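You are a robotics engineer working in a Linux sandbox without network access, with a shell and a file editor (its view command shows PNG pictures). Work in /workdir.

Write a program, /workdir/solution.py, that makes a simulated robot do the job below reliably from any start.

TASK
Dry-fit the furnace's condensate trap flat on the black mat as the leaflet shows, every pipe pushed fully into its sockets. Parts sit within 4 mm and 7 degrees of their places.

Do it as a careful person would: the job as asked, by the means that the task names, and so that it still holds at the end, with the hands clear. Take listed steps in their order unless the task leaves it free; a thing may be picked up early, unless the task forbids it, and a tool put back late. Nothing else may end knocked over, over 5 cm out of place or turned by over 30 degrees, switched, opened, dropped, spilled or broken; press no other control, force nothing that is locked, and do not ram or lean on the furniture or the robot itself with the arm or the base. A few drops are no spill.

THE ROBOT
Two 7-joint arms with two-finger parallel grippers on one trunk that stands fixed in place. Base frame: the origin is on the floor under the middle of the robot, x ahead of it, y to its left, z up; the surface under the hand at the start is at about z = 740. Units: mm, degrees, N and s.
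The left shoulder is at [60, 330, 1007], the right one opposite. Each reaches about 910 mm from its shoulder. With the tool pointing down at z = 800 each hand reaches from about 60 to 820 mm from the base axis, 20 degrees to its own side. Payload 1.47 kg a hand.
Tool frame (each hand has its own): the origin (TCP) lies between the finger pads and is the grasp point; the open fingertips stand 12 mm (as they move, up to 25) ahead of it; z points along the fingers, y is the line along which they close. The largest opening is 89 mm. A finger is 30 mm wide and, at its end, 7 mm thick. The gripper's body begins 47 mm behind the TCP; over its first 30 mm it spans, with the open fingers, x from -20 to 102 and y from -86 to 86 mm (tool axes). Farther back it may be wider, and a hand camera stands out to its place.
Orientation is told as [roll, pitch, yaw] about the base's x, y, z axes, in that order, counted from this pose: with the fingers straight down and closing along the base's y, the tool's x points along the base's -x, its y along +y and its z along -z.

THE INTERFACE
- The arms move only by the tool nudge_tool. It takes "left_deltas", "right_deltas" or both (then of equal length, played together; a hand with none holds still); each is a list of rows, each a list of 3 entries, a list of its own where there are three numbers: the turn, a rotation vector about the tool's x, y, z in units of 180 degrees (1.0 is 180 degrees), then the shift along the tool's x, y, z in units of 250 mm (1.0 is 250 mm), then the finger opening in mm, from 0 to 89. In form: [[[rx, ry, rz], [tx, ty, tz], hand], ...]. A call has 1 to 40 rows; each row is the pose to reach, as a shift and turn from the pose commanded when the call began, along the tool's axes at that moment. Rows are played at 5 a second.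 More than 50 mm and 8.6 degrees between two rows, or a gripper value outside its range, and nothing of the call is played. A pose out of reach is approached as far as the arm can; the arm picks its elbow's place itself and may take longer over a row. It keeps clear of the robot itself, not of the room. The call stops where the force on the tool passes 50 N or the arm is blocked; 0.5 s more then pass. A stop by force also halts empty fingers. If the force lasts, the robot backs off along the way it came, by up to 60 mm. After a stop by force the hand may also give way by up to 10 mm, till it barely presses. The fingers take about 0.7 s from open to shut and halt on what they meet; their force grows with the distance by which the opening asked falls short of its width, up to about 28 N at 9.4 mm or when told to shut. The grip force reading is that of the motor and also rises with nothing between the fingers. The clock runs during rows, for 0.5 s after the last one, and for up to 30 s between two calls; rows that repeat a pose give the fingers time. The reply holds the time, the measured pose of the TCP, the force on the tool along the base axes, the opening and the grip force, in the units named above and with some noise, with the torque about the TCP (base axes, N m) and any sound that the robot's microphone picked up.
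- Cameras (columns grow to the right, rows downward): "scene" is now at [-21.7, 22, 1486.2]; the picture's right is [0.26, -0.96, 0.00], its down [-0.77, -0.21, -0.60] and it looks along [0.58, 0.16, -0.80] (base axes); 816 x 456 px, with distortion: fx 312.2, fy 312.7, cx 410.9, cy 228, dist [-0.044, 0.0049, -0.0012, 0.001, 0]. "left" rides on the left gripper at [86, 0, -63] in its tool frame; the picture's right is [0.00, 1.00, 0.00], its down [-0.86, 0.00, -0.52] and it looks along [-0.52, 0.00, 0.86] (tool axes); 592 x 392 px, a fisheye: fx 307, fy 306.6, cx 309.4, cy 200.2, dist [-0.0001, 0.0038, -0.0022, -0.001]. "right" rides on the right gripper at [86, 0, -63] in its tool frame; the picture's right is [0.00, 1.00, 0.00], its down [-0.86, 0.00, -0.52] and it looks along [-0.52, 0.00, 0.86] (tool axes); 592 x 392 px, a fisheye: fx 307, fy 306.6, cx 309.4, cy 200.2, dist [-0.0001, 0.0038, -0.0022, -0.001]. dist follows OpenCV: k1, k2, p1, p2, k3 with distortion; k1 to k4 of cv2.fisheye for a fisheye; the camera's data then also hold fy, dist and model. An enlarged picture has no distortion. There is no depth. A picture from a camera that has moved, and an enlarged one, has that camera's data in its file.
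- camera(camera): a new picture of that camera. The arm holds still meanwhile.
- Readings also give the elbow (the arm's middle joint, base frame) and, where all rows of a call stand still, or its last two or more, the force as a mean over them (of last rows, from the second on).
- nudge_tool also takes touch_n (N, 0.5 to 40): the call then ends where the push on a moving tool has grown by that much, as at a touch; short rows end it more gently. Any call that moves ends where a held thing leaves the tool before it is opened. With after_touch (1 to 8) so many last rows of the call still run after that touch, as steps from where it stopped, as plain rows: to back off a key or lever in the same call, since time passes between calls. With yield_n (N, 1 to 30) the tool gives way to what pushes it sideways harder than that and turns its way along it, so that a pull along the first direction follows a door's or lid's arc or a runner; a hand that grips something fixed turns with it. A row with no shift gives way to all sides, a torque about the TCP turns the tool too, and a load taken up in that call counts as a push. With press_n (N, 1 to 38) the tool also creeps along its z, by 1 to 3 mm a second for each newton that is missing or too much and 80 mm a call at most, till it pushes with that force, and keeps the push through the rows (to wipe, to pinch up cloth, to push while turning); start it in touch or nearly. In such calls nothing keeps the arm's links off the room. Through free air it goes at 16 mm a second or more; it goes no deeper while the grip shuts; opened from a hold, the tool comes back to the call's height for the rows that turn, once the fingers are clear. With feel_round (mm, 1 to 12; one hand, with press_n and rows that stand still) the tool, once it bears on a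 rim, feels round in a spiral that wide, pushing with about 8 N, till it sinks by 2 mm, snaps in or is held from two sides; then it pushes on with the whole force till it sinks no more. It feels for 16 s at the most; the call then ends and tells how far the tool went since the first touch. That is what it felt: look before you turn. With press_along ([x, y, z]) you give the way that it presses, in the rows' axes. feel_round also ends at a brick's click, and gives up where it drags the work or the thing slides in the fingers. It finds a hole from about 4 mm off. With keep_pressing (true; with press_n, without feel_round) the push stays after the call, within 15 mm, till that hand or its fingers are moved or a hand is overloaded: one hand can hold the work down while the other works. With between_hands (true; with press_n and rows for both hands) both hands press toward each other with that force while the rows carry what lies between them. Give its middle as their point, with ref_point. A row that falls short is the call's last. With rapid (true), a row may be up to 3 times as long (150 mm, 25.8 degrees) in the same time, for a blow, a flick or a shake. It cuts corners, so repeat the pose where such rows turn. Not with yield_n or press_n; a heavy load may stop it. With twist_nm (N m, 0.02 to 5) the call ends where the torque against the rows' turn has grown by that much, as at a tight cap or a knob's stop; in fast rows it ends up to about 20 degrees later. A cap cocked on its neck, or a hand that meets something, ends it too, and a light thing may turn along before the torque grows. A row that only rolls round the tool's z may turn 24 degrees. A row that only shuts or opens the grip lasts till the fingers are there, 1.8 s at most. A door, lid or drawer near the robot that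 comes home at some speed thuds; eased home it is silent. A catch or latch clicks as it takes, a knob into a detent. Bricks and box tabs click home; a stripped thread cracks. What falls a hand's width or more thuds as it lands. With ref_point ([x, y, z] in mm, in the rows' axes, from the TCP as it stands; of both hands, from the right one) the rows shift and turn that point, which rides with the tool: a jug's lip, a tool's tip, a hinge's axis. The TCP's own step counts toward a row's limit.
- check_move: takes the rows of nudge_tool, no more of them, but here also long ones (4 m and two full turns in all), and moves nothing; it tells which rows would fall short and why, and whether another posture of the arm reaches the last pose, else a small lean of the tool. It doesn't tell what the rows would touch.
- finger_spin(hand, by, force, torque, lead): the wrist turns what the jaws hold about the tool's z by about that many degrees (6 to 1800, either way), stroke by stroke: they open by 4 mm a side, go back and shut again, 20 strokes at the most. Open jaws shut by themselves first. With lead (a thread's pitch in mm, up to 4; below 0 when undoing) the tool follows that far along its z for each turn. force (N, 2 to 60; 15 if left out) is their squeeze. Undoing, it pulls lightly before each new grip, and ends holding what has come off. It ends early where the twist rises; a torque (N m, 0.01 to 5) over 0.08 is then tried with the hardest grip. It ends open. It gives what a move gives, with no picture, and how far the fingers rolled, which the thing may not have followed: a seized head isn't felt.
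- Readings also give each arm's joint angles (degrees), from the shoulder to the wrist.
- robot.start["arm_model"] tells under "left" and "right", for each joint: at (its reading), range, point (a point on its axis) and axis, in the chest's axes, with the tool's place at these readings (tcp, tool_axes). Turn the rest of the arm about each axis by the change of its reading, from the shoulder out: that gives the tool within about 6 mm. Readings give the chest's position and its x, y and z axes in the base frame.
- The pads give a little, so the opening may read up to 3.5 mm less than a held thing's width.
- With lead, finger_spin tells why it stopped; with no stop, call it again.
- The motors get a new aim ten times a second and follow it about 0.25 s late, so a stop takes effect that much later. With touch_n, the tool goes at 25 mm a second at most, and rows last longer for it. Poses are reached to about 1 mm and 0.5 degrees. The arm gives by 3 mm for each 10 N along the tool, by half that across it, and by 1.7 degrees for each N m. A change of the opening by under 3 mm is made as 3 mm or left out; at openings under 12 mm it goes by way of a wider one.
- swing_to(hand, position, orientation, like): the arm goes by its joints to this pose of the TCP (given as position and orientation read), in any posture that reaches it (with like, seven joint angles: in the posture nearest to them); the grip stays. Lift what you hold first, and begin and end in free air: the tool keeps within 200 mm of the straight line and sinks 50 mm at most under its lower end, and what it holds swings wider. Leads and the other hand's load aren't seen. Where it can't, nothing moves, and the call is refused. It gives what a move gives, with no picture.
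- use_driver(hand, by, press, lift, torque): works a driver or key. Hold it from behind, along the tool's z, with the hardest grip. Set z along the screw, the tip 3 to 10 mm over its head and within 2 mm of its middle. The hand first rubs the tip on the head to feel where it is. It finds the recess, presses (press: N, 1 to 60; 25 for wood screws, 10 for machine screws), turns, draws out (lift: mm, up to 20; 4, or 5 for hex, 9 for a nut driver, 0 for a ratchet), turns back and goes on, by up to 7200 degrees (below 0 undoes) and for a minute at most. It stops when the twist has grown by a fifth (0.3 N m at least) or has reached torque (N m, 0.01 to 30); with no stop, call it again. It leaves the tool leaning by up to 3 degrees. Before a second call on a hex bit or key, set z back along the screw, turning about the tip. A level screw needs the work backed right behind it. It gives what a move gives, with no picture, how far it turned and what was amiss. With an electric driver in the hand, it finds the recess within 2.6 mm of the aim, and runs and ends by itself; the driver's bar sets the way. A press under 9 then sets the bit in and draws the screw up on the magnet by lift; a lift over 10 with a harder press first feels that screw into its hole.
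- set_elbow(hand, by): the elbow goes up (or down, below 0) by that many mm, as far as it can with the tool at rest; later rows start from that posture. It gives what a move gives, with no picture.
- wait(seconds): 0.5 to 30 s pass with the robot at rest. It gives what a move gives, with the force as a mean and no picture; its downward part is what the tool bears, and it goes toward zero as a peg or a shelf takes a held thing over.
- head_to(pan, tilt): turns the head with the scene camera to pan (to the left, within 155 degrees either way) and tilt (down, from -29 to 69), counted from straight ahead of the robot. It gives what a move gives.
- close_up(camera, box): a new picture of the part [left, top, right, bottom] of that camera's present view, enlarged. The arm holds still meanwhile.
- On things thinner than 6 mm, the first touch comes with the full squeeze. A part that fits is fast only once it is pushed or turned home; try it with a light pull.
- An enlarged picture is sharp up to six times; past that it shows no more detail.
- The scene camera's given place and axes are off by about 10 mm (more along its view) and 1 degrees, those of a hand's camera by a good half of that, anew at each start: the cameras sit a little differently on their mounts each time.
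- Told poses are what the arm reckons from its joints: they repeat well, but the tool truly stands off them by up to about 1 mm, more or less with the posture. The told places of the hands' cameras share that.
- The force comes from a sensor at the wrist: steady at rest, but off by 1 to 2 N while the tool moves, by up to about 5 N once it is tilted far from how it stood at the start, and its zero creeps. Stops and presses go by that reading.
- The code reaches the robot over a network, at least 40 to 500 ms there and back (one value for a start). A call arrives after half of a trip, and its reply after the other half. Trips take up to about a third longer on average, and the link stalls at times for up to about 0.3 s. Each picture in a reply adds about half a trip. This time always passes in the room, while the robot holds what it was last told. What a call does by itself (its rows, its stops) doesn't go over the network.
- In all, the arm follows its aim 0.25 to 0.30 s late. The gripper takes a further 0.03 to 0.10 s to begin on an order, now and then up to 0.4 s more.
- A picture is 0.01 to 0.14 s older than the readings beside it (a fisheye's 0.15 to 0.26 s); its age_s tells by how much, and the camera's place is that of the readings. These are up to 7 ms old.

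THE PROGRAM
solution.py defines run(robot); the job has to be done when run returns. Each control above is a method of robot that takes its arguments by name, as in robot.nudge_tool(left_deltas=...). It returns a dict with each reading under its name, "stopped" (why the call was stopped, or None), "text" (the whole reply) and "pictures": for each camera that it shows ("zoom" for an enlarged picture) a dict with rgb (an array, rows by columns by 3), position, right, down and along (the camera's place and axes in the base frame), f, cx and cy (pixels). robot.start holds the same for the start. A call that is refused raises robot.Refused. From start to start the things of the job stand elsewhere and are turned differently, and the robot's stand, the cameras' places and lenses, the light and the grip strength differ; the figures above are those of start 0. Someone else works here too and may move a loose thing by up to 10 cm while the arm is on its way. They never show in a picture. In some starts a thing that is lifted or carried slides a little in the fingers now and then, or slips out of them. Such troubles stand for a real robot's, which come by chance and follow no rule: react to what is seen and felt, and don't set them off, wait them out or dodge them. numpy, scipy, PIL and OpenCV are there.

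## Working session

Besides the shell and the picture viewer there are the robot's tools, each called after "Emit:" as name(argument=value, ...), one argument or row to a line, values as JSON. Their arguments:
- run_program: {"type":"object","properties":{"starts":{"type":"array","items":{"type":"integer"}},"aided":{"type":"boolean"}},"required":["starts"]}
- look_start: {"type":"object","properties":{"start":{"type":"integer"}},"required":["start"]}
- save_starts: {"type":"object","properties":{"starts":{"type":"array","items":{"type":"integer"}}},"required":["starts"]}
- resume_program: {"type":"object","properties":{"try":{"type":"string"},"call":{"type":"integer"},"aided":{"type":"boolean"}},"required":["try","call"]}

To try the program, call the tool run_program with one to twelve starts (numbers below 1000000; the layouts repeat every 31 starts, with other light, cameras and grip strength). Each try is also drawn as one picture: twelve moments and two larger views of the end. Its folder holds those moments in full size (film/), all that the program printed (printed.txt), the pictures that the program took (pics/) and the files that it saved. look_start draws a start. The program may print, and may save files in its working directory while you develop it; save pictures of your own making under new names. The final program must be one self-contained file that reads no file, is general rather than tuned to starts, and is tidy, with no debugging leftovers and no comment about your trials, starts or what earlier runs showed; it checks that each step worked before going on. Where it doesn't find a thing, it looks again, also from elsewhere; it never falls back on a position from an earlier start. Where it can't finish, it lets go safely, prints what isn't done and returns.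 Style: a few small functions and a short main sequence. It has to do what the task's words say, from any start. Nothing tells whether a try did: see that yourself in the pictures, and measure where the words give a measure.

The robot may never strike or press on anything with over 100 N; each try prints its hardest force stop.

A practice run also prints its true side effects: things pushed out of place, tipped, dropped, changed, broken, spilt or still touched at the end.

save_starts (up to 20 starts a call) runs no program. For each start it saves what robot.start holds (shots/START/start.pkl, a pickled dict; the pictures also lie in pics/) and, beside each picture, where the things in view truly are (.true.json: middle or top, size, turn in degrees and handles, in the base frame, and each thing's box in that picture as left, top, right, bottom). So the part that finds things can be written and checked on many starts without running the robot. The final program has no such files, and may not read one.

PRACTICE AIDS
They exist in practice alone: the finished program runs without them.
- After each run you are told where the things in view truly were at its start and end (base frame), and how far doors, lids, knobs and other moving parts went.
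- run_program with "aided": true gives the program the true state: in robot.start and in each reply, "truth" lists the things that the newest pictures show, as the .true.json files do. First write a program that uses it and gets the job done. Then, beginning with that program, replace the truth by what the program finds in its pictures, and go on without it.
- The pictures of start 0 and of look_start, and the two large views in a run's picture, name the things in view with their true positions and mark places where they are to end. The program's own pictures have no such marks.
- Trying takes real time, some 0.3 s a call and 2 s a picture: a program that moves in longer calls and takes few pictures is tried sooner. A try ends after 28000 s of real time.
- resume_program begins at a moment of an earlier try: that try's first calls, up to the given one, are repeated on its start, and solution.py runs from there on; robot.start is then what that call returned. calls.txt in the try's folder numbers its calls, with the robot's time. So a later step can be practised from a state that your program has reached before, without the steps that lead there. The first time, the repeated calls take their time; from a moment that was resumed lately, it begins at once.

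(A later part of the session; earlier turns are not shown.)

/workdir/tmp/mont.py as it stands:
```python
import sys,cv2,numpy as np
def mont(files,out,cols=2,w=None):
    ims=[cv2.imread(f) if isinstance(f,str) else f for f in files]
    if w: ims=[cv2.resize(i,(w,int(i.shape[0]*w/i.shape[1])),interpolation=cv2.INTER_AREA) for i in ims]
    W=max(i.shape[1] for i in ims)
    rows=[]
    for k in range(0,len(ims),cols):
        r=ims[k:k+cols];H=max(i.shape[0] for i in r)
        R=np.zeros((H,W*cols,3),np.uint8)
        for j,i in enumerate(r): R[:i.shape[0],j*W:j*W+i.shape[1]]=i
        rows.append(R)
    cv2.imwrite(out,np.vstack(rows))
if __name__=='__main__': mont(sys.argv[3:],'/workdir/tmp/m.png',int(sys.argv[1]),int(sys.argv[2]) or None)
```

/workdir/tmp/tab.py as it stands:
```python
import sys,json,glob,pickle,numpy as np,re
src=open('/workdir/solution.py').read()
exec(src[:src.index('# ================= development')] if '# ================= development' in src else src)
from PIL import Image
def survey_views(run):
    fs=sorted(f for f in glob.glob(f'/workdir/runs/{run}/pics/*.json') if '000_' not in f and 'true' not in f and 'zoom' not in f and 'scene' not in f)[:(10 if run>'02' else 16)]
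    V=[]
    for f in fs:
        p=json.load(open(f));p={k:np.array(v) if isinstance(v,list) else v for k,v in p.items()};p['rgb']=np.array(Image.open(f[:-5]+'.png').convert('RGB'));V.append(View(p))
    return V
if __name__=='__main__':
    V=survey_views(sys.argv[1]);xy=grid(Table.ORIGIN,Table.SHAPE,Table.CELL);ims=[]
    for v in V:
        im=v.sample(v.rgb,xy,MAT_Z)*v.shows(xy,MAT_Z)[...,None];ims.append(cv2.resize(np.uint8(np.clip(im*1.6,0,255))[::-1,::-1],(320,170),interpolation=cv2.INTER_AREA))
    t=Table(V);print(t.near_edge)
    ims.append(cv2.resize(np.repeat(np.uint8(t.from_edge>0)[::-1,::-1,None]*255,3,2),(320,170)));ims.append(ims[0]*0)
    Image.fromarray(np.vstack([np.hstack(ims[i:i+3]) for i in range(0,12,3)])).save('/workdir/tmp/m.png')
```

```bash
cd /workdir; for k in 0 1 3 5 7 8 9 11 12 13 14 15; do echo "== $k"; grep "TROUBLE\|SEARCH\|INSPECT\|BRUSH\|UNCOVER" runs/024_start$k/log.txt | cut -c1-160 | head -14; grep TRUE runs/024_start$k/log.txt | tail -1 | cut -c1-330; done
```

```text
== 0
[64 t191] TROUBLE in carry the right hand did not get a grip
[68 t198] SEARCH ()
[907 t1947] INSPECT {0: 0.7, 4: 0.7, 8: 2.0, 11: 1.2, 12: 1.7, 13: 0.8}
[928 t1989] INSPECT {0: 0.8, 4: 0.6, 8: 1.0, 11: 1.5, 12: 1.3, 13: 0.5}
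[928 t1989]      TRUE worst 3.8 G-frame 4.9 frame err [0.1 0.8 0.3] | 0:-0.0,-1.1,0 1:-0.2,-0.2,-1z756 2:0.3,-0.9,0 3:0.0,-0.1,0z756 4:0.5,-0.0,0 5:0.2,0.1,0z756 6:0.7,-0.6,0 7:-0.8,-1.4,2z756 8:0.5,-1.0,1z755 9:0.7,0.5,0z756 10:0.5,0.4,0z756 11:1.3,-0.3,0 12:0.5,0.9,0 13:0.3,3.8,24
== 1
[372 t771] TROUBLE in carry the right hand was stopped: stopped in row 8 (right hand): the held thing left the tool; the commanded pose is now the measured one
[374 t775] SEARCH ()
[905 t1848] INSPECT {0: 0.5, 4: 1.7, 8: 1.9, 11: 1.7, 12: 0.3, 13: 0.3}
[905 t1848]      TRUE worst 2.0 G-frame 2.7 frame err [ 0.6  1.3 -0.1] | 0:-0.9,0.8,-0 1:-0.1,0.1,-0z756 2:-0.6,-0.4,-0 3:0.3,1.1,-2z756 4:0.9,1.2,-0 5:-1.3,0.3,1z756 6:-0.1,0.5,-0 7:0.3,0.5,-0z756 8:0.7,0.2,-1z755 9:0.5,0.3,-0z756 10:0.1,-0.2,-0z756 11:2.0,0.0,-4 12:1.1,0.4,-0 13:0.3,-0.3,-1
== 3
[862 t1789] INSPECT {0: 0.7, 4: 1.0, 8: 1.4, 11: 1.3, 12: 0.4, 13: 0.7}
[862 t1789]      TRUE worst 3.0 G-frame 2.4 frame err [-0.7  0.8  0.2] | 0:-0.1,0.1,-0 1:0.0,0.7,-0z756 2:-0.0,0.1,-0 3:0.4,0.2,7z756 4:0.3,-0.2,-0 5:-0.2,0.9,1z756 6:0.6,0.6,-0 7:0.3,0.3,-0z756 8:1.8,0.8,-0z755 9:0.8,0.1,1z756 10:-0.0,-0.7,-0z756 11:1.4,0.9,6 12:-0.0,-0.2,1 13:0.7,2.9,14
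== 5
[339 t754] TROUBLE in carry the left hand did not get a grip
[342 t761] SEARCH ()
[898 t1886] INSPECT {0: 1.6, 4: 0.8, 8: 1.9, 11: 1.6, 12: 1.1, 13: 1.4}
[898 t1886]      TRUE worst 2.9 G-frame 4.5 frame err [ 2.4 -0.6  0.1] | 0:0.8,0.0,-1 1:1.2,0.6,-1z756 2:0.5,0.5,0 3:-0.3,0.5,1z756 4:-0.2,0.1,-1 5:0.3,-0.3,0z756 6:1.1,-0.1,-1 7:0.6,-0.2,-1z756 8:2.4,1.6,-2z755 9:0.7,0.1,7z756 10:-0.1,0.5,-1z756 11:1.3,-0.2,-5 12:-0.1,0.6,-1 13:0.6,0.3,-1
== 7
[411 t830] TROUBLE in thread the left hand did not get a grip
[415 t837] SEARCH ()
[439 t901] TROUBLE in measure the white tee was not where it had been
[440 t905] SEARCH ()
[978 t1992] INSPECT {0: 0.1, 4: 1.2, 8: 1.5, 11: 3.3, 12: 1.1, 13: 1.0}
[1002 t2039] INSPECT {0: 0.5, 4: 0.9, 8: 1.5, 11: 0.6, 12: 1.5, 13: 0.7}
[1002 t2039]      TRUE worst 1.2 G-frame 2.5 frame err [ 0.7 -0.4 -0.2] | 0:0.4,-0.9,-0 1:0.4,0.2,-0z756 2:0.3,0.2,1 3:0.3,0.6,-0z756 4:0.0,0.6,-0 5:-0.9,-0.4,1z756 6:0.1,-0.7,-0 7:-0.0,0.2,-0z756 8:1.1,0.3,-0z755 9:-0.2,-0.1,-1z756 10:0.6,0.5,2z756 11:0.4,-0.1,-6 12:0.6,-0.4,1 13:0.1,-1.2,-7
== 8
[131 t307] TROUBLE in carry the right hand met something on its way down
[134 t313] SEARCH ()
[934 t1850] INSPECT {0: 0.8, 4: 1.2, 8: 1.5, 11: 2.2, 12: 1.6, 13: 2.3}
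[959 t1902] INSPECT {0: 1.3, 4: 1.2, 8: 1.6, 11: 1.7, 12: 1.2, 13: 0.9}
[959 t1902]      TRUE worst 15.9 G-frame 19.5 frame err [ 0.8  0.4 -1. ] | 0:-1.3,1.2,-1 1:-1.5,1.7,-1z756 2:-0.5,-15.9,88 3:-3.5,0.4,-2z756 4:-3.1,2.3,-2 5:-1.3,-1.6,-1z756 6:-1.9,-0.5,-2 7:-0.8,3.1,-1z756 8:0.7,1.0,-2z755 9:1.9,2.3,-1z756 10:1.5,-0.1,-1z756 11:2.4,1.9,-2 12:1.5,-0.1,-1 13:0.2,2.2,-4
== 9
[469 t907] TROUBLE in push_home the left hand did not reach its goal
[471 t912] SEARCH ()
[586 t1146] TROUBLE in push_home the right hand did not reach its goal
[592 t1162] SEARCH ()
[936 t1807] INSPECT {0: 1.5, 4: 1.0, 8: 1.6, 11: 1.9, 12: 1.6, 13: 1.1}
[936 t1807]      TRUE worst 2.3 G-frame 5.9 frame err [-0.9  1.9  0.3] | 0:-1.1,-1.4,1 1:-0.6,-1.8,-0z756 2:0.3,-0.3,-1 3:0.8,1.1,-0z756 4:0.9,1.2,-0 5:-0.8,0.1,2z756 6:-1.2,-1.4,1 7:-0.7,0.4,1z756 8:1.4,-1.4,1z755 9:0.4,-0.6,4z756 10:0.7,0.4,1z756 11:1.7,1.5,22 12:1.7,0.3,1 13:-0.5,1.5,9
== 11
[178 t380] TROUBLE in carry the right hand was stopped: stopped in row 6 (right hand): the held thing left the tool; the commanded pose is now the measured one
[181 t385] SEARCH ()
[927 t1807] INSPECT {0: 0.9, 4: 1.2, 8: 1.2, 11: 0.9, 12: 0.4, 13: 0.8}
[927 t1807]      TRUE worst 1.4 G-frame 1.9 frame err [-0.8  0.4 -0. ] | 0:-0.5,0.2,-0 1:-0.1,-0.2,-0z756 2:-0.0,-0.0,-0 3:0.4,0.6,-1z756 4:0.3,0.8,-1 5:-0.2,0.6,1z756 6:-0.5,0.1,-0 7:0.8,-0.2,-0z756 8:0.9,-0.0,-0z755 9:0.9,0.8,-1z756 10:0.2,-0.2,-0z756 11:1.4,0.1,-5 12:0.2,-0.4,-0 13:0.9,1.1,5
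== 12
[418 t798] TROUBLE in carry the left hand was stopped: stopped in row 7 (left hand): the held thing left the tool; the commanded pose is now the measured one
[420 t803] SEARCH ()
[573 t1099] TROUBLE in carry the left hand did not reach its goal
[576 t1105] SEARCH ()
[948 t1811] INSPECT {0: 0.8, 4: 1.2, 8: 0.9, 11: 1.1, 12: 0.6, 13: 0.4}
[948 t1811]      TRUE worst 1.3 G-frame 3.4 frame err [ 0.4 -0.4  0.1] | 0:-0.5,0.7,-1 1:-0.3,-0.1,0z756 2:-0.2,-0.3,0 3:0.7,0.2,-1z756 4:0.5,1.1,-1 5:-0.6,0.5,1z756 6:0.1,-0.3,0 7:-0.5,-0.1,1z756 8:0.5,-0.7,0z755 9:0.4,0.7,3z756 10:0.3,0.0,-1z756 11:1.0,-0.1,-5 12:0.3,0.7,-1 13:0.7,1.2,10
== 13
[929 t1734] INSPECT {0: 0.2, 4: 1.5, 8: 2.0, 11: 1.1, 12: 0.9, 13: 0.7}
[929 t1734]      TRUE worst 2.0 G-frame 3.2 frame err [-0.  -1.3 -0. ] | 0:-0.7,-0.3,0 1:-0.1,0.0,0z756 2:0.0,-0.0,-1 3:-0.6,1.0,-1z756 4:0.4,1.5,-1 5:-1.1,0.1,0z756 6:0.6,0.2,-1 7:1.0,0.1,-1z756 8:1.0,0.7,-1z755 9:0.5,0.3,-1z756 10:0.2,-0.3,0z756 11:2.0,-0.0,-5 12:0.2,-0.3,0 13:1.0,-0.7,-2
== 14
[354 t747] TROUBLE in join the white tee is not to be seen
[355 t751] SEARCH ()
[879 t1800] TROUBLE in carry the right hand was stopped: stopped in row 3 (right hand): the held thing left the tool; the commanded pose is now the measured one
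[881 t1805] SEARCH ()
[919 t1895]  BRUSH r [ 479.9 -139.9] 90.52333396098851
[951 t1956]  BRUSH r [ 479.3 -139.7] 90.53385664485329
[982 t2015]  BRUSH r [ 478.4 -138.3] 90.48291891978344
[1013 t2073]  BRUSH r [ 478.7 -137.7] 90.29219783250079
[1049 t2136] TROUBLE in join the barb does not go fully home
[1050 t2141] SEARCH ()
[1074 t2200]  BRUSH r [ 478.5 -137.5] 90.32143605475383
[1101 t2252]  BRUSH r [ 478.1 -138.5] 90.0050908454572
[1137 t2317] TROUBLE in measure the barb was not where it had been
[1138 t2320] SEARCH ()
[1434 t3062]      TRUE worst 2.9 G-frame 6.0 frame err [-0.1  0.2 -0.1] | 0:-1.3,-1.2,1 1:-1.1,-1.7,0z756 2:0.3,-0.8,-2 3:0.9,1.8,-2z756 4:1.8,2.2,1 5:-1.7,-0.3,2z756 6:-0.7,-2.1,0 7:-0.4,0.6,-35z756 8:1.3,-2.6,0z755 9:0.5,1.0,2z756 10:1.1,0.4,1z756 11:1.0,-0.7,2 12:2.1,0.3,1
== 15
[47 t150] TROUBLE in carry the left hand did not get a grip
[51 t158] SEARCH ()
[391 t800] TROUBLE in carry the left hand met something on its way down
[394 t808] SEARCH ()
[906 t1824] TROUBLE in carry the right hand was stopped: stopped in row 4 (right hand): the held thing left the tool; the commanded pose is now the measured one
[908 t1829] SEARCH ()
[945 t1922]  BRUSH r [ 505.3 -148.6] 92.4510366249995
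[975 t1982]  BRUSH r [ 508.4 -149. ] 92.27918473461858
[1005 t2040]  BRUSH r [ 509.2 -147.5] 92.45719081538265
[1042 t2107]  BRUSH r [ 507.8 -150. ] 92.29631435030869
[1074 t2165] TROUBLE in join the barb does not go fully home
[1075 t2171] SEARCH ()
[1099 t2233]  BRUSH r [ 508.3 -147. ] 92.29744558305212
[1132 t2295]  BRUSH r [ 507.2 -145.3] 91.88521901876643
[2602 t5265]      TRUE worst 11.3 G-frame 20.1 frame err [-1.1  0.8  0.6] | 0:-4.6,1.3,3 1:-2.7,-1.4,0z756 2:3.1,-0.3,-3 3:0.4,5.0,-3z756 4:1.5,5.9,-1 5:-5.2,0.8,0z756 6:-4.2,0.4,-1 7:10.2,4.7,-1z755 8:7.3,2.4,-3z755 9:1.9,1.1,20z756 10:4.6,-4.6,5z756 11:3.4,2.3,27 12:5.6,-6.4,5 13:39.9,-5.4,-63z756
```

```bash
cd /workdir && sed -n '/STEP 13/,$p' runs/024_start14/log.txt | cut -c1-260 | grep -v TRUE | head -60; cat tmp/show.py
```

```text
[843 t1731] STEP 13 barb
[843 t1731]  joint r (180, 16, 0, 9)
[843 t1731] STEP 7 short pipe
[843 t1731]  joint r (180, 16, 0, 9)
[846 t1739]   measure r H188 trap [518.6  53.3   0.6] | 4:0.7,0.6,-0.5 5:-0.6,0.8,0.2 6:0.5,0.9,-0.4 7:3.2,0.1,-1.1 8:-1.1,1.9,-1.8
[861 t1765]   squeezed: pusher 3.3 holder 3.6 N, holder at 0.1
[866 t1774]   push_home ok
[869 t1778]   measure r H349 trap [518.2  54.3   0.7] | 0:-1.0,-0.2,0.4 1:-1.0,-0.8,0.3 2:-0.3,-0.4,-1.1 3:0.4,0.3,-1.8 4:1.3,1.6,-0.5 5:-1.6,0.9,1.1 6:-0.8,-0.0,1.0 7:0.5,0.6,-0.3 8:-0.9,-0.9,0.7 9:-0.2,0.8,-8.5(s0.73) 10:0.4,0.3,0.1(s0.00) 11:1.7,0.4,2.5 12:
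[871 t1783]   measure r H190 trap [518.4  54.5   0.5] | 4:1.8,1.7,0.6 5:-1.7,0.9,1.0 6:-0.8,-0.1,1.1 7:1.4,0.2,0.0 8:-2.0,-0.8,-0.0
[873 t1786]  examine r barb [ 441.7 -318.9  305.8] s0.91 err[-0.2 -0.6 -0.2] z757.0 tilt90
[873 t1786]  carry r barb w 33 [ 441.7 -318.9  767.   485.8    0. ] -> [ 480.3 -139.9  767.    90.5    0. ]
[879 t1800]   reply: stopped in row 3 (right hand): the held thing left the tool; the commanded pose is now the measured one
[879 t1800] TROUBLE in carry the right hand was stopped: stopped in row 3 (right hand): the held thing left the tool; the commanded pose is now the measured one
[881 t1805] SEARCH ()
[903 t1851]  found 1 loose 13 laid
[903 t1851] STEP 13 barb
[903 t1851]  joint r (180, 16, 0, 9)
[903 t1851] STEP 7 short pipe
[903 t1851]  joint r (180, 16, 0, 9)
[905 t1865]   measure r H189 trap [518.5  54.3   0.5] | 4:1.7,1.9,0.0 5:-1.9,1.1,0.9 6:-0.7,-0.1,1.0 7:1.4,0.2,0.3 8:-1.9,-0.8,-0.1
[907 t1873]  examine r barb [ 466.  -266.2  287.8] s0.72 err[  4.9   5.9 -37.2] z756.0 tilt70
[907 t1873]  carry r barb w 33 [ 466.  -266.2  767.   287.8    0. ] -> [ 480.1 -140.   767.   -89.5    0. ]
[919 t1895]   measure r H195 trap [518.5  54.3   0.5] | 4:2.0,2.0,0.5 5:-2.0,1.0,1.0 6:-0.8,-0.2,0.9 7:-0.2,0.2,0.1 8:-1.8,-0.6,0.4 13:29.8,0.4,-0.0(s0.73)
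[919 t1895]  BRUSH r [ 479.9 -139.9] 90.52333396098851
[926 t1913]   measure r H350 trap [518.1  54.4   0.7] | 0:-1.1,-0.3,0.1 1:-1.1,-0.8,0.2 2:-0.3,-0.4,-0.3 3:0.4,0.4,-1.0 4:1.3,1.3,0.1 5:-1.3,0.6,1.1 6:-0.9,-0.2,0.9 7:-0.2,0.6,0.2 8:-0.9,-1.0,0.6 9:-0.3,0.6,-7.5(s0.82) 10:0.4,0.2,0.1(s0.00) 11:1.7,0.4,2.7 12:1
[928 t1918]   measure r H195 trap [517.8  54.5   0.7] | 4:1.6,1.8,0.6 5:-1.8,0.7,1.0 6:-0.6,-0.3,0.8 7:-0.3,0.2,-0.1 8:-1.6,-0.6,-0.2 13:29.8,-4.3,-3.8(s0.67)
[946 t1947]   thread ok
[949 t1950]   measure r H349 trap [517.9  54.7   0.7] | 0:-1.0,-0.8,0.2 1:-1.0,-1.4,0.4 2:-0.1,-0.6,-1.9 3:0.6,1.5,-0.3 4:1.2,2.3,0.3 5:-2.3,-0.3,2.6 6:-0.8,-1.8,-0.3 7:-1.8,0.8,-0.7 8:-0.3,-1.7,0.2 9:-0.8,1.0,-7.5(s0.76) 10:0.2,0.5,-0.1(s0.00) 11:1.2,0.2,2.4 
[951 t1956]   measure r H195 trap [518.   54.9   0.5] | 4:1.5,2.7,0.2 5:-2.7,-0.4,2.6 6:-0.5,-1.8,0.2 7:-1.8,0.5,0.1 8:-0.9,-1.4,-0.8 13:30.3,0.5,-0.1(s0.68)
[951 t1956]  BRUSH r [ 479.3 -139.7] 90.53385664485329
[959 t1974]   measure r H349 trap [518.   54.9   0.6] | 0:-1.0,-0.9,-0.5 1:-1.0,-1.7,-0.1 2:-0.1,-0.6,-1.6 3:0.6,1.2,-3.5 4:1.3,2.1,0.2 5:-2.1,-0.3,2.0 6:-1.0,-1.5,0.4 7:-1.5,1.0,-0.2 8:-0.3,-1.7,0.2 9:-0.9,0.9,-7.4(s0.76) 10:0.3,0.5,-0.1(s0.00) 11:1.1,0.3,2.7
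[961 t1980]   measure r H197 trap [518.   55.    0.6] | 4:1.7,2.8,0.4 5:-2.8,-0.2,2.6 6:-0.6,-1.6,0.1 7:-1.6,0.5,-0.2 8:-0.8,-1.3,-0.7 13:30.9,0.5,-0.4(s0.65)
[977 t2006]   thread ok
[980 t2010]   measure r H349 trap [518.   55.3   0.6] | 0:-1.2,-1.2,0.1 1:-1.2,-1.7,0.1 2:0.1,-0.4,-2.5 3:0.4,1.9,0.5 4:1.4,2.3,0.8 5:-2.3,-0.4,2.5 6:-1.1,-2.5,0.8 7:-2.5,0.8,-0.1 8:0.0,-3.2,0.6 9:-1.2,0.6,-6.8 10:0.2,0.2,0.0(s0.00) 11:1.0,0.3,3.2 12:1.1,0.8,0
[982 t2015]   measure r H196 trap [518.   55.2   0.5] | 4:1.8,2.9,0.6 5:-2.9,-0.5,3.0 6:-0.9,-2.5,1.0 7:-2.5,0.3,0.3 8:-0.3,-2.7,-0.5 13:29.1,1.3,0.3(s0.66)
[982 t2015]  BRUSH r [ 478.4 -138.3] 90.48291891978344
[988 t2031]   measure r H351 trap [517.7  55.2   0.6] | 0:-1.4,-1.2,0.8 1:-1.4,-1.7,-0.1 2:0.1,-0.4,-2.5 3:0.4,1.7,0.7 4:1.3,2.4,0.1 5:-2.4,-0.5,2.4 6:-1.3,-2.5,0.6 7:-2.5,0.9,-0.3 8:-0.0,-3.0,0.7 9:-1.2,0.5,-7.0(s0.69) 10:0.2,0.2,-0.0(s0.00) 11:0.9,0.2,2.6 12
[990 t2036]   measure r H195 trap [518.1  55.1   0.5] | 4:1.7,2.6,0.6 5:-2.6,-0.6,2.9 6:-0.9,-2.5,1.1 7:-2.5,0.5,-0.4 8:-0.5,-2.7,-0.4 13:29.1,1.0,-0.1(s0.70)
[1008 t2065]   thread ok
[1011 t2069]   measure r H350 trap [518.   55.    0.5] | 0:-0.9,-1.2,0.1 1:-0.9,-1.5,-0.0 2:0.3,-0.1,-2.9 3:0.1,2.3,-0.9 4:1.0,2.3,0.9 5:-2.3,0.4,0.9 6:-0.9,-0.6,1.1 7:-0.6,0.6,0.4 8:0.2,-1.9,1.1 9:-1.2,0.7,-7.0(s0.77) 10:0.3,0.1,0.0(s0.00) 11:1.0,0.2,3.0 12:1
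[1013 t2073]   measure r H195 trap [517.9  55.1   0.3] | 4:1.3,3.0,0.8 5:-3.0,0.3,0.8 6:-0.6,-0.7,1.2 7:-0.7,-0.0,-0.1 8:-0.4,-1.7,0.4 13:28.5,0.1,-0.4(s0.69)
[1013 t2073]  BRUSH r [ 478.7 -137.7] 90.29219783250079
[1023 t2095]   measure r H350 trap [518.   55.1   0.5] | 0:-1.2,-1.3,-0.3 1:-1.2,-1.6,0.0 2:0.5,-0.1,-2.5 3:0.1,1.9,-2.4 4:0.9,1.9,1.3 5:-1.9,0.0,1.1 6:-0.9,-0.7,1.1 7:-0.7,0.4,-0.5 8:0.2,-1.9,1.0 9:-1.3,0.9,-6.6 10:0.4,0.0,-0.0(s0.00) 11:0.8,0.3,3.0 12:1.2,0.
[1025 t2100]   measure r H195 trap [517.4  55.2   0.5] | 4:1.1,2.6,1.0 5:-2.6,0.1,0.3 6:-0.5,-0.8,1.0 7:-0.8,0.1,-0.2 8:-0.2,-1.3,0.2 13:28.9,0.3,-1.0(s0.68)
[1046 t2132]   thread ok
[1049 t2136]   measure r H349 trap [517.7  55.1   0.3] | 0:-1.4,-1.2,0.1 1:-1.4,-1.4,0.1 2:0.3,-0.0,-2.9 3:0.0,2.1,-2.9 4:0.9,2.5,1.1 5:-2.5,0.4,0.5 6:-0.9,-0.2,1.4 7:-0.2,0.5,-0.1 8:0.1,-1.9,1.4 9:-1.2,0.7,-6.6(s0.83) 10:0.4,-0.2,0.1(s0.00) 11:1.0,0.2,3.2 12:
[1049 t2136] TROUBLE in join the barb does not go fully home
[1050 t2141] SEARCH ()
[1072 t2187]  found 0 loose 14 laid
[1072 t2187] STEP 13 barb
[1072 t2187]  joint r (180, 16, 0, 9)
[1074 t2200]   measure r H195 trap [517.3  55.3   0.3] | 4:1.2,3.0,0.9 5:-3.0,0.3,-0.1 6:-0.4,-0.3,1.1 7:-0.3,-0.1,-0.1 8:-0.6,-1.2,0.3 13:28.6,-0.1,0.3(s0.63)
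[1074 t2200]  BRUSH r [ 478.5 -137.5] 90.32143605475383
[1080 t2216]   measure r H350 trap [517.6  54.9   0.2] | 0:-1.6,-1.0,0.8 1:-1.6,-1.5,0.0 2:0.1,-0.1,-2.8 3:0.1,2.0,-1.9 4:1.1,2.5,0.5 5:-2.5,0.3,0.8 6:-0.8,-0.3,1.4 7:-0.3,0.1,0.5 8:-0.2,-2.0,1.6 9:-1.0,0.7,-6.8(s0.81) 10:0.5,-0.4,0.2(s0.00) 11:1.1,0.1,2.9 12:
[1082 t2220]   measure r H194 trap [517.5  55.    0.2] | 4:1.4,3.0,1.3 5:-3.0,0.4,0.6 6:-0.5,-0.5,1.4 7:-0.5,-0.3,0.0 8:-0.7,-1.5,0.8 13:28.6,-0.3,0.7(s0.68)
[1096 t2243]   thread ok
[1099 t2247]   measure r H350 trap [517.4  55.3   0.3] | 0:-1.7,-1.2,0.7 1:-1.7,-1.6,0.1 2:0.3,-0.2,-2.7 3:0.2,1.8,-0.1 4:1.3,2.5,0.2 5:-2.5,-0.4,1.9 6:-0.6,-2.0,0.5 7:-2.0,0.4,-0.2 8:-0.1,-2.8,0.9 9:-1.2,0.9,-6.9(s0.81) 10:0.4,-0.4,0.1(s0.00) 11:0.6,0.3,3.1 1
[1101 t2252]   measure r H195 trap [517.7  55.    0. ] | 4:1.5,3.2,0.2 5:-3.2,-0.3,2.2 6:-0.4,-2.2,0.8 7:-2.2,-0.1,0.4 8:-0.6,-2.6,0.2 13:29.5,-0.4,0.6(s0.62)
[1101 t2252]  BRUSH r [ 478.1 -138.5] 90.0050908454572
[1108 t2270]   measure r H350 trap [517.7  55.6   0.3] | 0:-1.6,-1.5,0.5 1:-1.6,-1.9,-0.5 2:0.4,-0.2,-2.6 3:0.2,2.1,-2.1 4:1.3,2.4,0.7 5:-2.4,-0.2,1.6 6:-0.7,-1.7,0.5 7:-1.7,0.6,-0.4 8:-0.0,-2.5,0.9 9:-1.5,0.9,-6.6 10:0.4,-0.2,0.1(s0.00) 11:0.8,0.2,3.1 12:1.5,
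"""show.py RUN n[:x,y[,half]] ... : logged views (crop round a base-frame point)"""
import sys,pickle
sys.path.insert(0,'/workdir/tmp')
from tab import *
from mont import mont
V={v['n']:v for v in pickle.load(open(f'/workdir/runs/{sys.argv[1]}/views.pkl','rb'))}
ims=[]
for a in sys.argv[2:]:
    n,*c=a.split(':');v=V[min(V,key=lambda k:abs(k-int(n)))];im=np.ascontiguousarray(v['picture']['rgb'][:,:,::-1])
    if c:
        c=list(map(float,c[0].split(',')));h=int(c[2]) if len(c)>2 else 100
        col,row=View(v['picture'],v['mounting']).pixels(np.array(c[:2]),AXIS_Z)
        im=cv2.resize(cv2.getRectSubPix(im,(2*h,2*h),(float(col),float(row))),(400,400),interpolation=cv2.INTER_CUBIC)
    cv2.putText(im,str(v['n']),(4,16),0,.6,(0,255,0),1);ims.append(im)
mont(ims,'/workdir/tmp/m.png',3 if ims[0].shape[1]==400 else 2)
```

```bash
cd /workdir && sed -n '/STEP 13/,$p' runs/024_start15/log.txt | cut -c1-220 | grep -v TRUE | head -40; grep -c . runs/024_start15/log.txt; grep "TROUBLE\|SEARCH\|UNCOVER" runs/024_start15/log.txt | cut -c1-150 | tail -32;  grep "TROUBLE\|SEARCH\|UNCOVER\|found" runs/024_start14/log.txt | cut -c1-150 | tail -32
```

```text
[876 t1758] STEP 13 barb
[876 t1758]  joint r (180, 16, 0, 9)
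[876 t1758] STEP 7 short pipe
[876 t1758]  joint r (180, 16, 0, 9)
[879 t1766]   measure r H188 trap [541.2  46.2   2.4] | 5:-0.6,0.7,0.5 6:0.4,0.3,0.3 7:3.9,-0.4,-0.7 8:-1.3,0.5,-0.9
[888 t1784]   squeezed: pusher 3.6 holder 2.9 N, holder at 1.0
[893 t1794]   push_home ok
[896 t1798]   measure r H348 trap [540.4  47.4   2.6] | 0:-0.5,-0.7,0.0 1:-0.5,-1.2,0.2 2:-0.1,-0.8,-1.1 3:0.8,1.3,-9.2(s0.63) 4:1.6,1.3,-0.0 5:-1.3,0.3,1.8 6:-0.6,-1.0,1.1 7:0.1,-0.2,-0.2 8:-0.7,-2.3,0.8 9:-0.4,0.8,-0.9
[898 t1803]   measure r H189 trap [540.5  47.6   2.5] | 4:1.8,1.2,0.4 5:-1.2,0.5,1.6 6:-0.4,-1.1,1.2 7:1.0,-0.3,0.8 8:-1.6,-2.1,0.1
[900 t1810]  examine r barb [ 556.2 -322.   263.9] s0.93 err[-1.1  0.  -0.1] z757.0 tilt90
[900 t1810]  carry r barb w 33 [ 556.2 -322.   767.   263.9    0. ] -> [ 508.8 -147.9  767.   -87.5    0. ]
[906 t1824]   reply: stopped in row 4 (right hand): the held thing left the tool; the commanded pose is now the measured one
[906 t1824] TROUBLE in carry the right hand was stopped: stopped in row 4 (right hand): the held thing left the tool; the commanded pose is now the measured one
[908 t1829] SEARCH ()
[930 t1875]  found 1 loose 13 laid
[930 t1875] STEP 13 barb
[930 t1875]  joint r (180, 16, 0, 9)
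[930 t1875] STEP 7 short pipe
[930 t1875]  joint r (180, 16, 0, 9)
[932 t1894]   measure r H189 trap [540.4  47.3   2.5] | 4:1.8,1.1,0.3 5:-1.1,0.6,1.7 6:-0.5,-1.1,1.3 7:1.1,-0.5,0.5 8:-1.6,-2.0,0.1
[934 t1901]  examine r barb [ 499.9 -146.5  267.7] s0.70 err[-9.2  6.6 46.7] z756.0 tilt70
[934 t1901]  carry r barb w 33 [ 499.9 -146.5  767.   447.7    0. ] -> [ 508.7 -148.3  767.    92.5    0. ]
[945 t1922]   measure r H193 trap [540.5  47.7   2.5] | 5:-1.2,0.5,1.8 6:-0.5,-1.1,1.3 7:-1.1,-0.4,0.9 8:-1.3,-1.9,0.0 13:30.7,3.6,4.1(s0.76)
[945 t1922]  BRUSH r [ 505.3 -148.6] 92.4510366249995
[952 t1940]   measure r H349 trap [540.7  47.8   2.6] | 0:-0.7,-0.7,-0.1 1:-0.7,-1.5,-0.3 2:0.1,-0.9,-1.2 3:0.9,0.8,-10.0(s0.81) 4:1.7,1.2,0.3 5:-1.2,0.3,1.6 6:-0.6,-1.0,1.0 7:-1.0,0.2,-0.1 8:-0.8,-2.3,0.6 9:-0.5,1.0,-0.
[954 t1945]   measure r H193 trap [540.3  48.1   2.6] | 5:-1.0,0.5,1.1 6:-0.6,-1.0,1.0 7:-1.0,-0.2,0.3 8:-1.5,-1.7,-0.0 13:30.9,4.2,4.3(s0.75)
[970 t1972]   thread ok
[973 t1976]   measure r H349 trap [540.3  47.6   2.5] | 0:-0.7,-0.1,-0.0 1:-0.7,-1.4,0.3 2:0.1,-0.4,-2.2 3:0.4,2.1,-12.0(s0.64) 4:1.3,2.3,0.2 5:-2.3,0.9,-0.4 6:-0.7,0.3,1.5 7:0.3,-0.3,-0.3 8:-0.4,-1.5,1.8 9:-0.3,0.6,-0.8
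[975 t1982]   measure r H194 trap [540.5  47.4   2.3] | 5:-2.1,1.2,0.1 6:-0.4,0.3,1.6 7:0.3,-0.6,0.6 8:-1.2,-1.1,1.1 13:31.0,-0.2,0.8(s0.68)
[975 t1982]  BRUSH r [ 508.4 -149. ] 92.27918473461858
[981 t1998]   measure r H349 trap [540.3  47.4   2.5] | 0:-0.5,-0.3,0.0 1:-0.5,-1.3,0.1 2:0.1,-0.3,-2.4 3:0.3,1.9,-11.6(s0.69) 4:1.3,2.3,0.5 5:-2.3,1.0,-0.2 6:-0.5,0.3,1.4 7:0.3,-0.2,-0.1 8:-0.3,-1.4,1.8 9:-0.3,0.7,-0.9(
[983 t2004]   measure r H193 trap [540.8  47.1   2.3] | 5:-2.1,1.0,0.0 6:-0.4,0.2,1.7 7:0.2,-0.7,0.7 8:-1.2,-1.1,1.2 13:31.1,-0.2,0.9(s0.68)
[1000 t2031]   thread ok
[1003 t2035]   measure r H349 trap [540.4  47.3   2.5] | 0:-0.5,-0.4,0.1 1:-0.5,-1.4,0.1 2:0.2,-0.4,-2.2 3:0.4,1.6,-10.7(s0.76) 4:1.1,2.4,0.4 5:-2.4,0.4,0.6 6:-0.6,0.0,0.4 7:0.0,0.4,1.1 8:-0.2,-0.9,0.8 9:-0.4,0.7,-0.9(s0
[1005 t2040]   measure r H193 trap [540.5  47.5   2.5] | 5:-2.1,0.6,0.8 6:-0.3,-0.0,0.7 7:-0.0,-0.2,0.7 8:-1.0,-0.4,-0.1 13:29.5,-0.3,1.1(s0.68)
[1005 t2040]  BRUSH r [ 509.2 -147.5] 92.45719081538265
[1013 t2059]   measure r H348 trap [540.5  47.4   2.5] | 0:-0.5,-0.1,0.2 1:-0.5,-1.2,0.2 2:0.2,-0.5,-2.3 3:0.5,1.8,-10.4(s0.68) 4:1.3,2.4,0.1 5:-2.4,0.6,0.7 6:-0.6,0.1,1.1 7:0.1,0.1,0.1 8:-0.2,-1.0,0.9 9:-0.3,0.6,-0.9(s0
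[1015 t2064]   measure r H195 trap [540.6  47.4   2.3] | 5:-2.1,0.8,1.2 6:-0.3,0.1,1.1 7:0.1,-0.4,0.5 8:-1.0,-0.5,-0.1 13:29.9,-0.6,1.4(s0.70)
[1037 t2098]   thread ok
[1040 t2102]   measure r H349 trap [540.2  47.3   2.4] | 0:-0.8,-0.4,0.3 1:-0.8,-1.3,0.3 2:-0.0,-0.7,-2.1 3:0.7,1.4,-10.5(s0.64) 4:1.5,1.9,0.4 5:-1.9,0.7,0.8 6:-0.7,-0.0,0.9 7:-0.0,-0.1,-0.4 8:-1.0,-1.7,2.0 9:-0.2,0.8,-0
722
[47 t150] TROUBLE in carry the left hand did not get a grip
[51 t158] SEARCH ()
[391 t800] TROUBLE in carry the left hand met something on its way down
[394 t808] SEARCH ()
[906 t1824] TROUBLE in carry the right hand was stopped: stopped in row 4 (right hand): the held thing left the tool; the commanded pose is now the me
[908 t1829] SEARCH ()
[1074 t2165] TROUBLE in join the barb does not go fully home
[1075 t2171] SEARCH ()
[1180 t2386] TROUBLE in push_home what the right hand holds has caught
[1187 t2401] SEARCH ()
[1286 t2599] TROUBLE in push_home what the right hand holds has caught
[1293 t2612] SEARCH ()
[1445 t2915] TROUBLE in join the barb does not go fully home
[1446 t2921] SEARCH ()
[1605 t3232] TROUBLE in join the barb does not go fully home
[1607 t3241] SEARCH ()
[1759 t3549] TROUBLE in join the barb does not go fully home
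[1760 t3555] SEARCH ()
[1910 t3858] TROUBLE in join the barb does not go fully home
[1912 t3865] SEARCH ()
[2069 t4176] TROUBLE in join the barb does not go fully home
[2070 t4182] SEARCH ()
[2132 t4325] TROUBLE in push_home what the right hand holds has caught
[2138 t4337] SEARCH ()
[2287 t4636] TROUBLE in join the barb does not go fully home
[2288 t4642] SEARCH ()
[2441 t4946] TROUBLE in join the barb does not go fully home
[2442 t4952] SEARCH ()
[2602 t5265] TROUBLE in join the barb does not go fully home
[1160 t2366]  found 1 loose 13 laid
[1182 t2418] TROUBLE in join the barb is not to be seen
[1183 t2422] SEARCH ()
[1205 t2468]  found 1 loose 13 laid
[1207 t2481] TROUBLE in join the barb is not to be seen
[1208 t2485] SEARCH ()
[1231 t2532]  found 1 loose 13 laid
[1233 t2546] TROUBLE in join the barb is not to be seen
[1234 t2550] SEARCH ()
[1256 t2596]  found 1 loose 13 laid
[1258 t2610] TROUBLE in join the barb is not to be seen
[1259 t2614] SEARCH ()
[1281 t2660]  found 1 loose 13 laid
[1283 t2675] TROUBLE in join the barb is not to be seen
[1284 t2679] SEARCH ()
[1306 t2725]  found 1 loose 13 laid
[1308 t2740] TROUBLE in join the barb is not to be seen
[1309 t2744] SEARCH ()
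[1331 t2790]  found 1 loose 13 laid
[1333 t2803] TROUBLE in join the barb is not to be seen
[1334 t2808] SEARCH ()
[1356 t2854]  found 1 loose 13 laid
[1358 t2867] TROUBLE in join the barb is not to be seen
[1359 t2871] SEARCH ()
[1381 t2917]  found 1 loose 13 laid
[1383 t2933] TROUBLE in join the barb is not to be seen
[1384 t2937] SEARCH ()
[1406 t2983]  found 1 loose 13 laid
[1408 t2997] TROUBLE in join the barb is not to be seen
[1409 t3002] SEARCH ()
[1432 t3049]  found 1 loose 13 laid
[1434 t3062] TROUBLE in join the barb is not to be seen
```

```bash
cd /workdir && python3 tmp/show.py 024_start14 873:442,-319,50 907:466,-266,50 919:480,-140,50 928:480,-140,50 951:480,-140,50 1137:480,-140,50 && cp tmp/m.png tmp/m14.png && python3 tmp/show.py 024_start15 900:556,-322,50 934:500,-146,50 945:505,-148,50 954:505,-148,50 975:505,-148,50 2602:480,-150,50 && cp tmp/m.png tmp/m15.png; sed -n '919,928p' runs/024_start14/trace.txt | cut -c1-170
```

```text
919 camera
920 1899.4 r 13 [480.8, -188.6, 846.2] [-0.2, -0.3, -179.3] F [0.2, 0.1, -0.9] M [-0.02, 0.0, 0.01] o 0.0 22.7 | [379.5, 419.8, 999.9] [0.0, -0.1, 179.8] [0.8, -0.4, -0.2
921 1901.9 r 2 [480.4, -190.8, 801.0] [0.3, 0.2, -179.5] F [-0.5, -0.8, -0.7] M [0.1, -0.08, 0.02] o 0.0 22.7 | [379.4, 419.7, 999.9] [-0.1, -0.1, 179.8] [0.6, -0.6, 0.1]
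922 1903.2 r 3 [480.2, -190.0, 801.1] [0.3, 0.2, -179.5] F [-0.2, -0.5, -0.7] M [0.07, -0.05, 0.02] o 0.0 23.0 | [379.4, 419.7, 999.9] [-0.1, -0.1, 179.8] [0.6, -0.7, 0.0
923 1908.0 r 21 [479.7, -109.7, 800.5] [-0.1, -0.4, -179.5] F [-0.4, -0.8, -0.4] M [0.1, -0.09, 0.02] o 0.0 22.9 | [379.4, 419.7, 999.9] [-0.1, -0.1, 179.8] [0.6, -0.6, 0
924 1909.1 r 1 [479.7, -110.5, 812.0] [-0.1, -0.4, -179.5] F [-0.1, -0.5, -0.6] M [0.06, -0.04, 0.02] o 0.0 22.6 | [379.4, 419.7, 999.9] [-0.1, -0.1, 179.8] [0.6, -0.4, -
925 1913.3 r 18 [468.6, 47.5, 1013.4] [-0.3, 15.0, 90.3] F [-0.2, -0.4, -0.7] M [0.02, -0.04, 0.02] o 88.7 0.1 | [379.4, 419.8, 999.9] [-0.1, -0.1, 179.8] [0.4, -0.3, -0.
926 camera
927 1918.1 r 10 [479.4, -53.7, 858.8] [0.1, 15.1, 90.9] F [0.0, -0.2, -0.7] M [0.0, -0.02, 0.02] o 88.7 0.0 | [379.4, 419.7, 999.9] [-0.1, -0.1, 179.8] [0.5, -0.3, -0.2] 
928 camera
```

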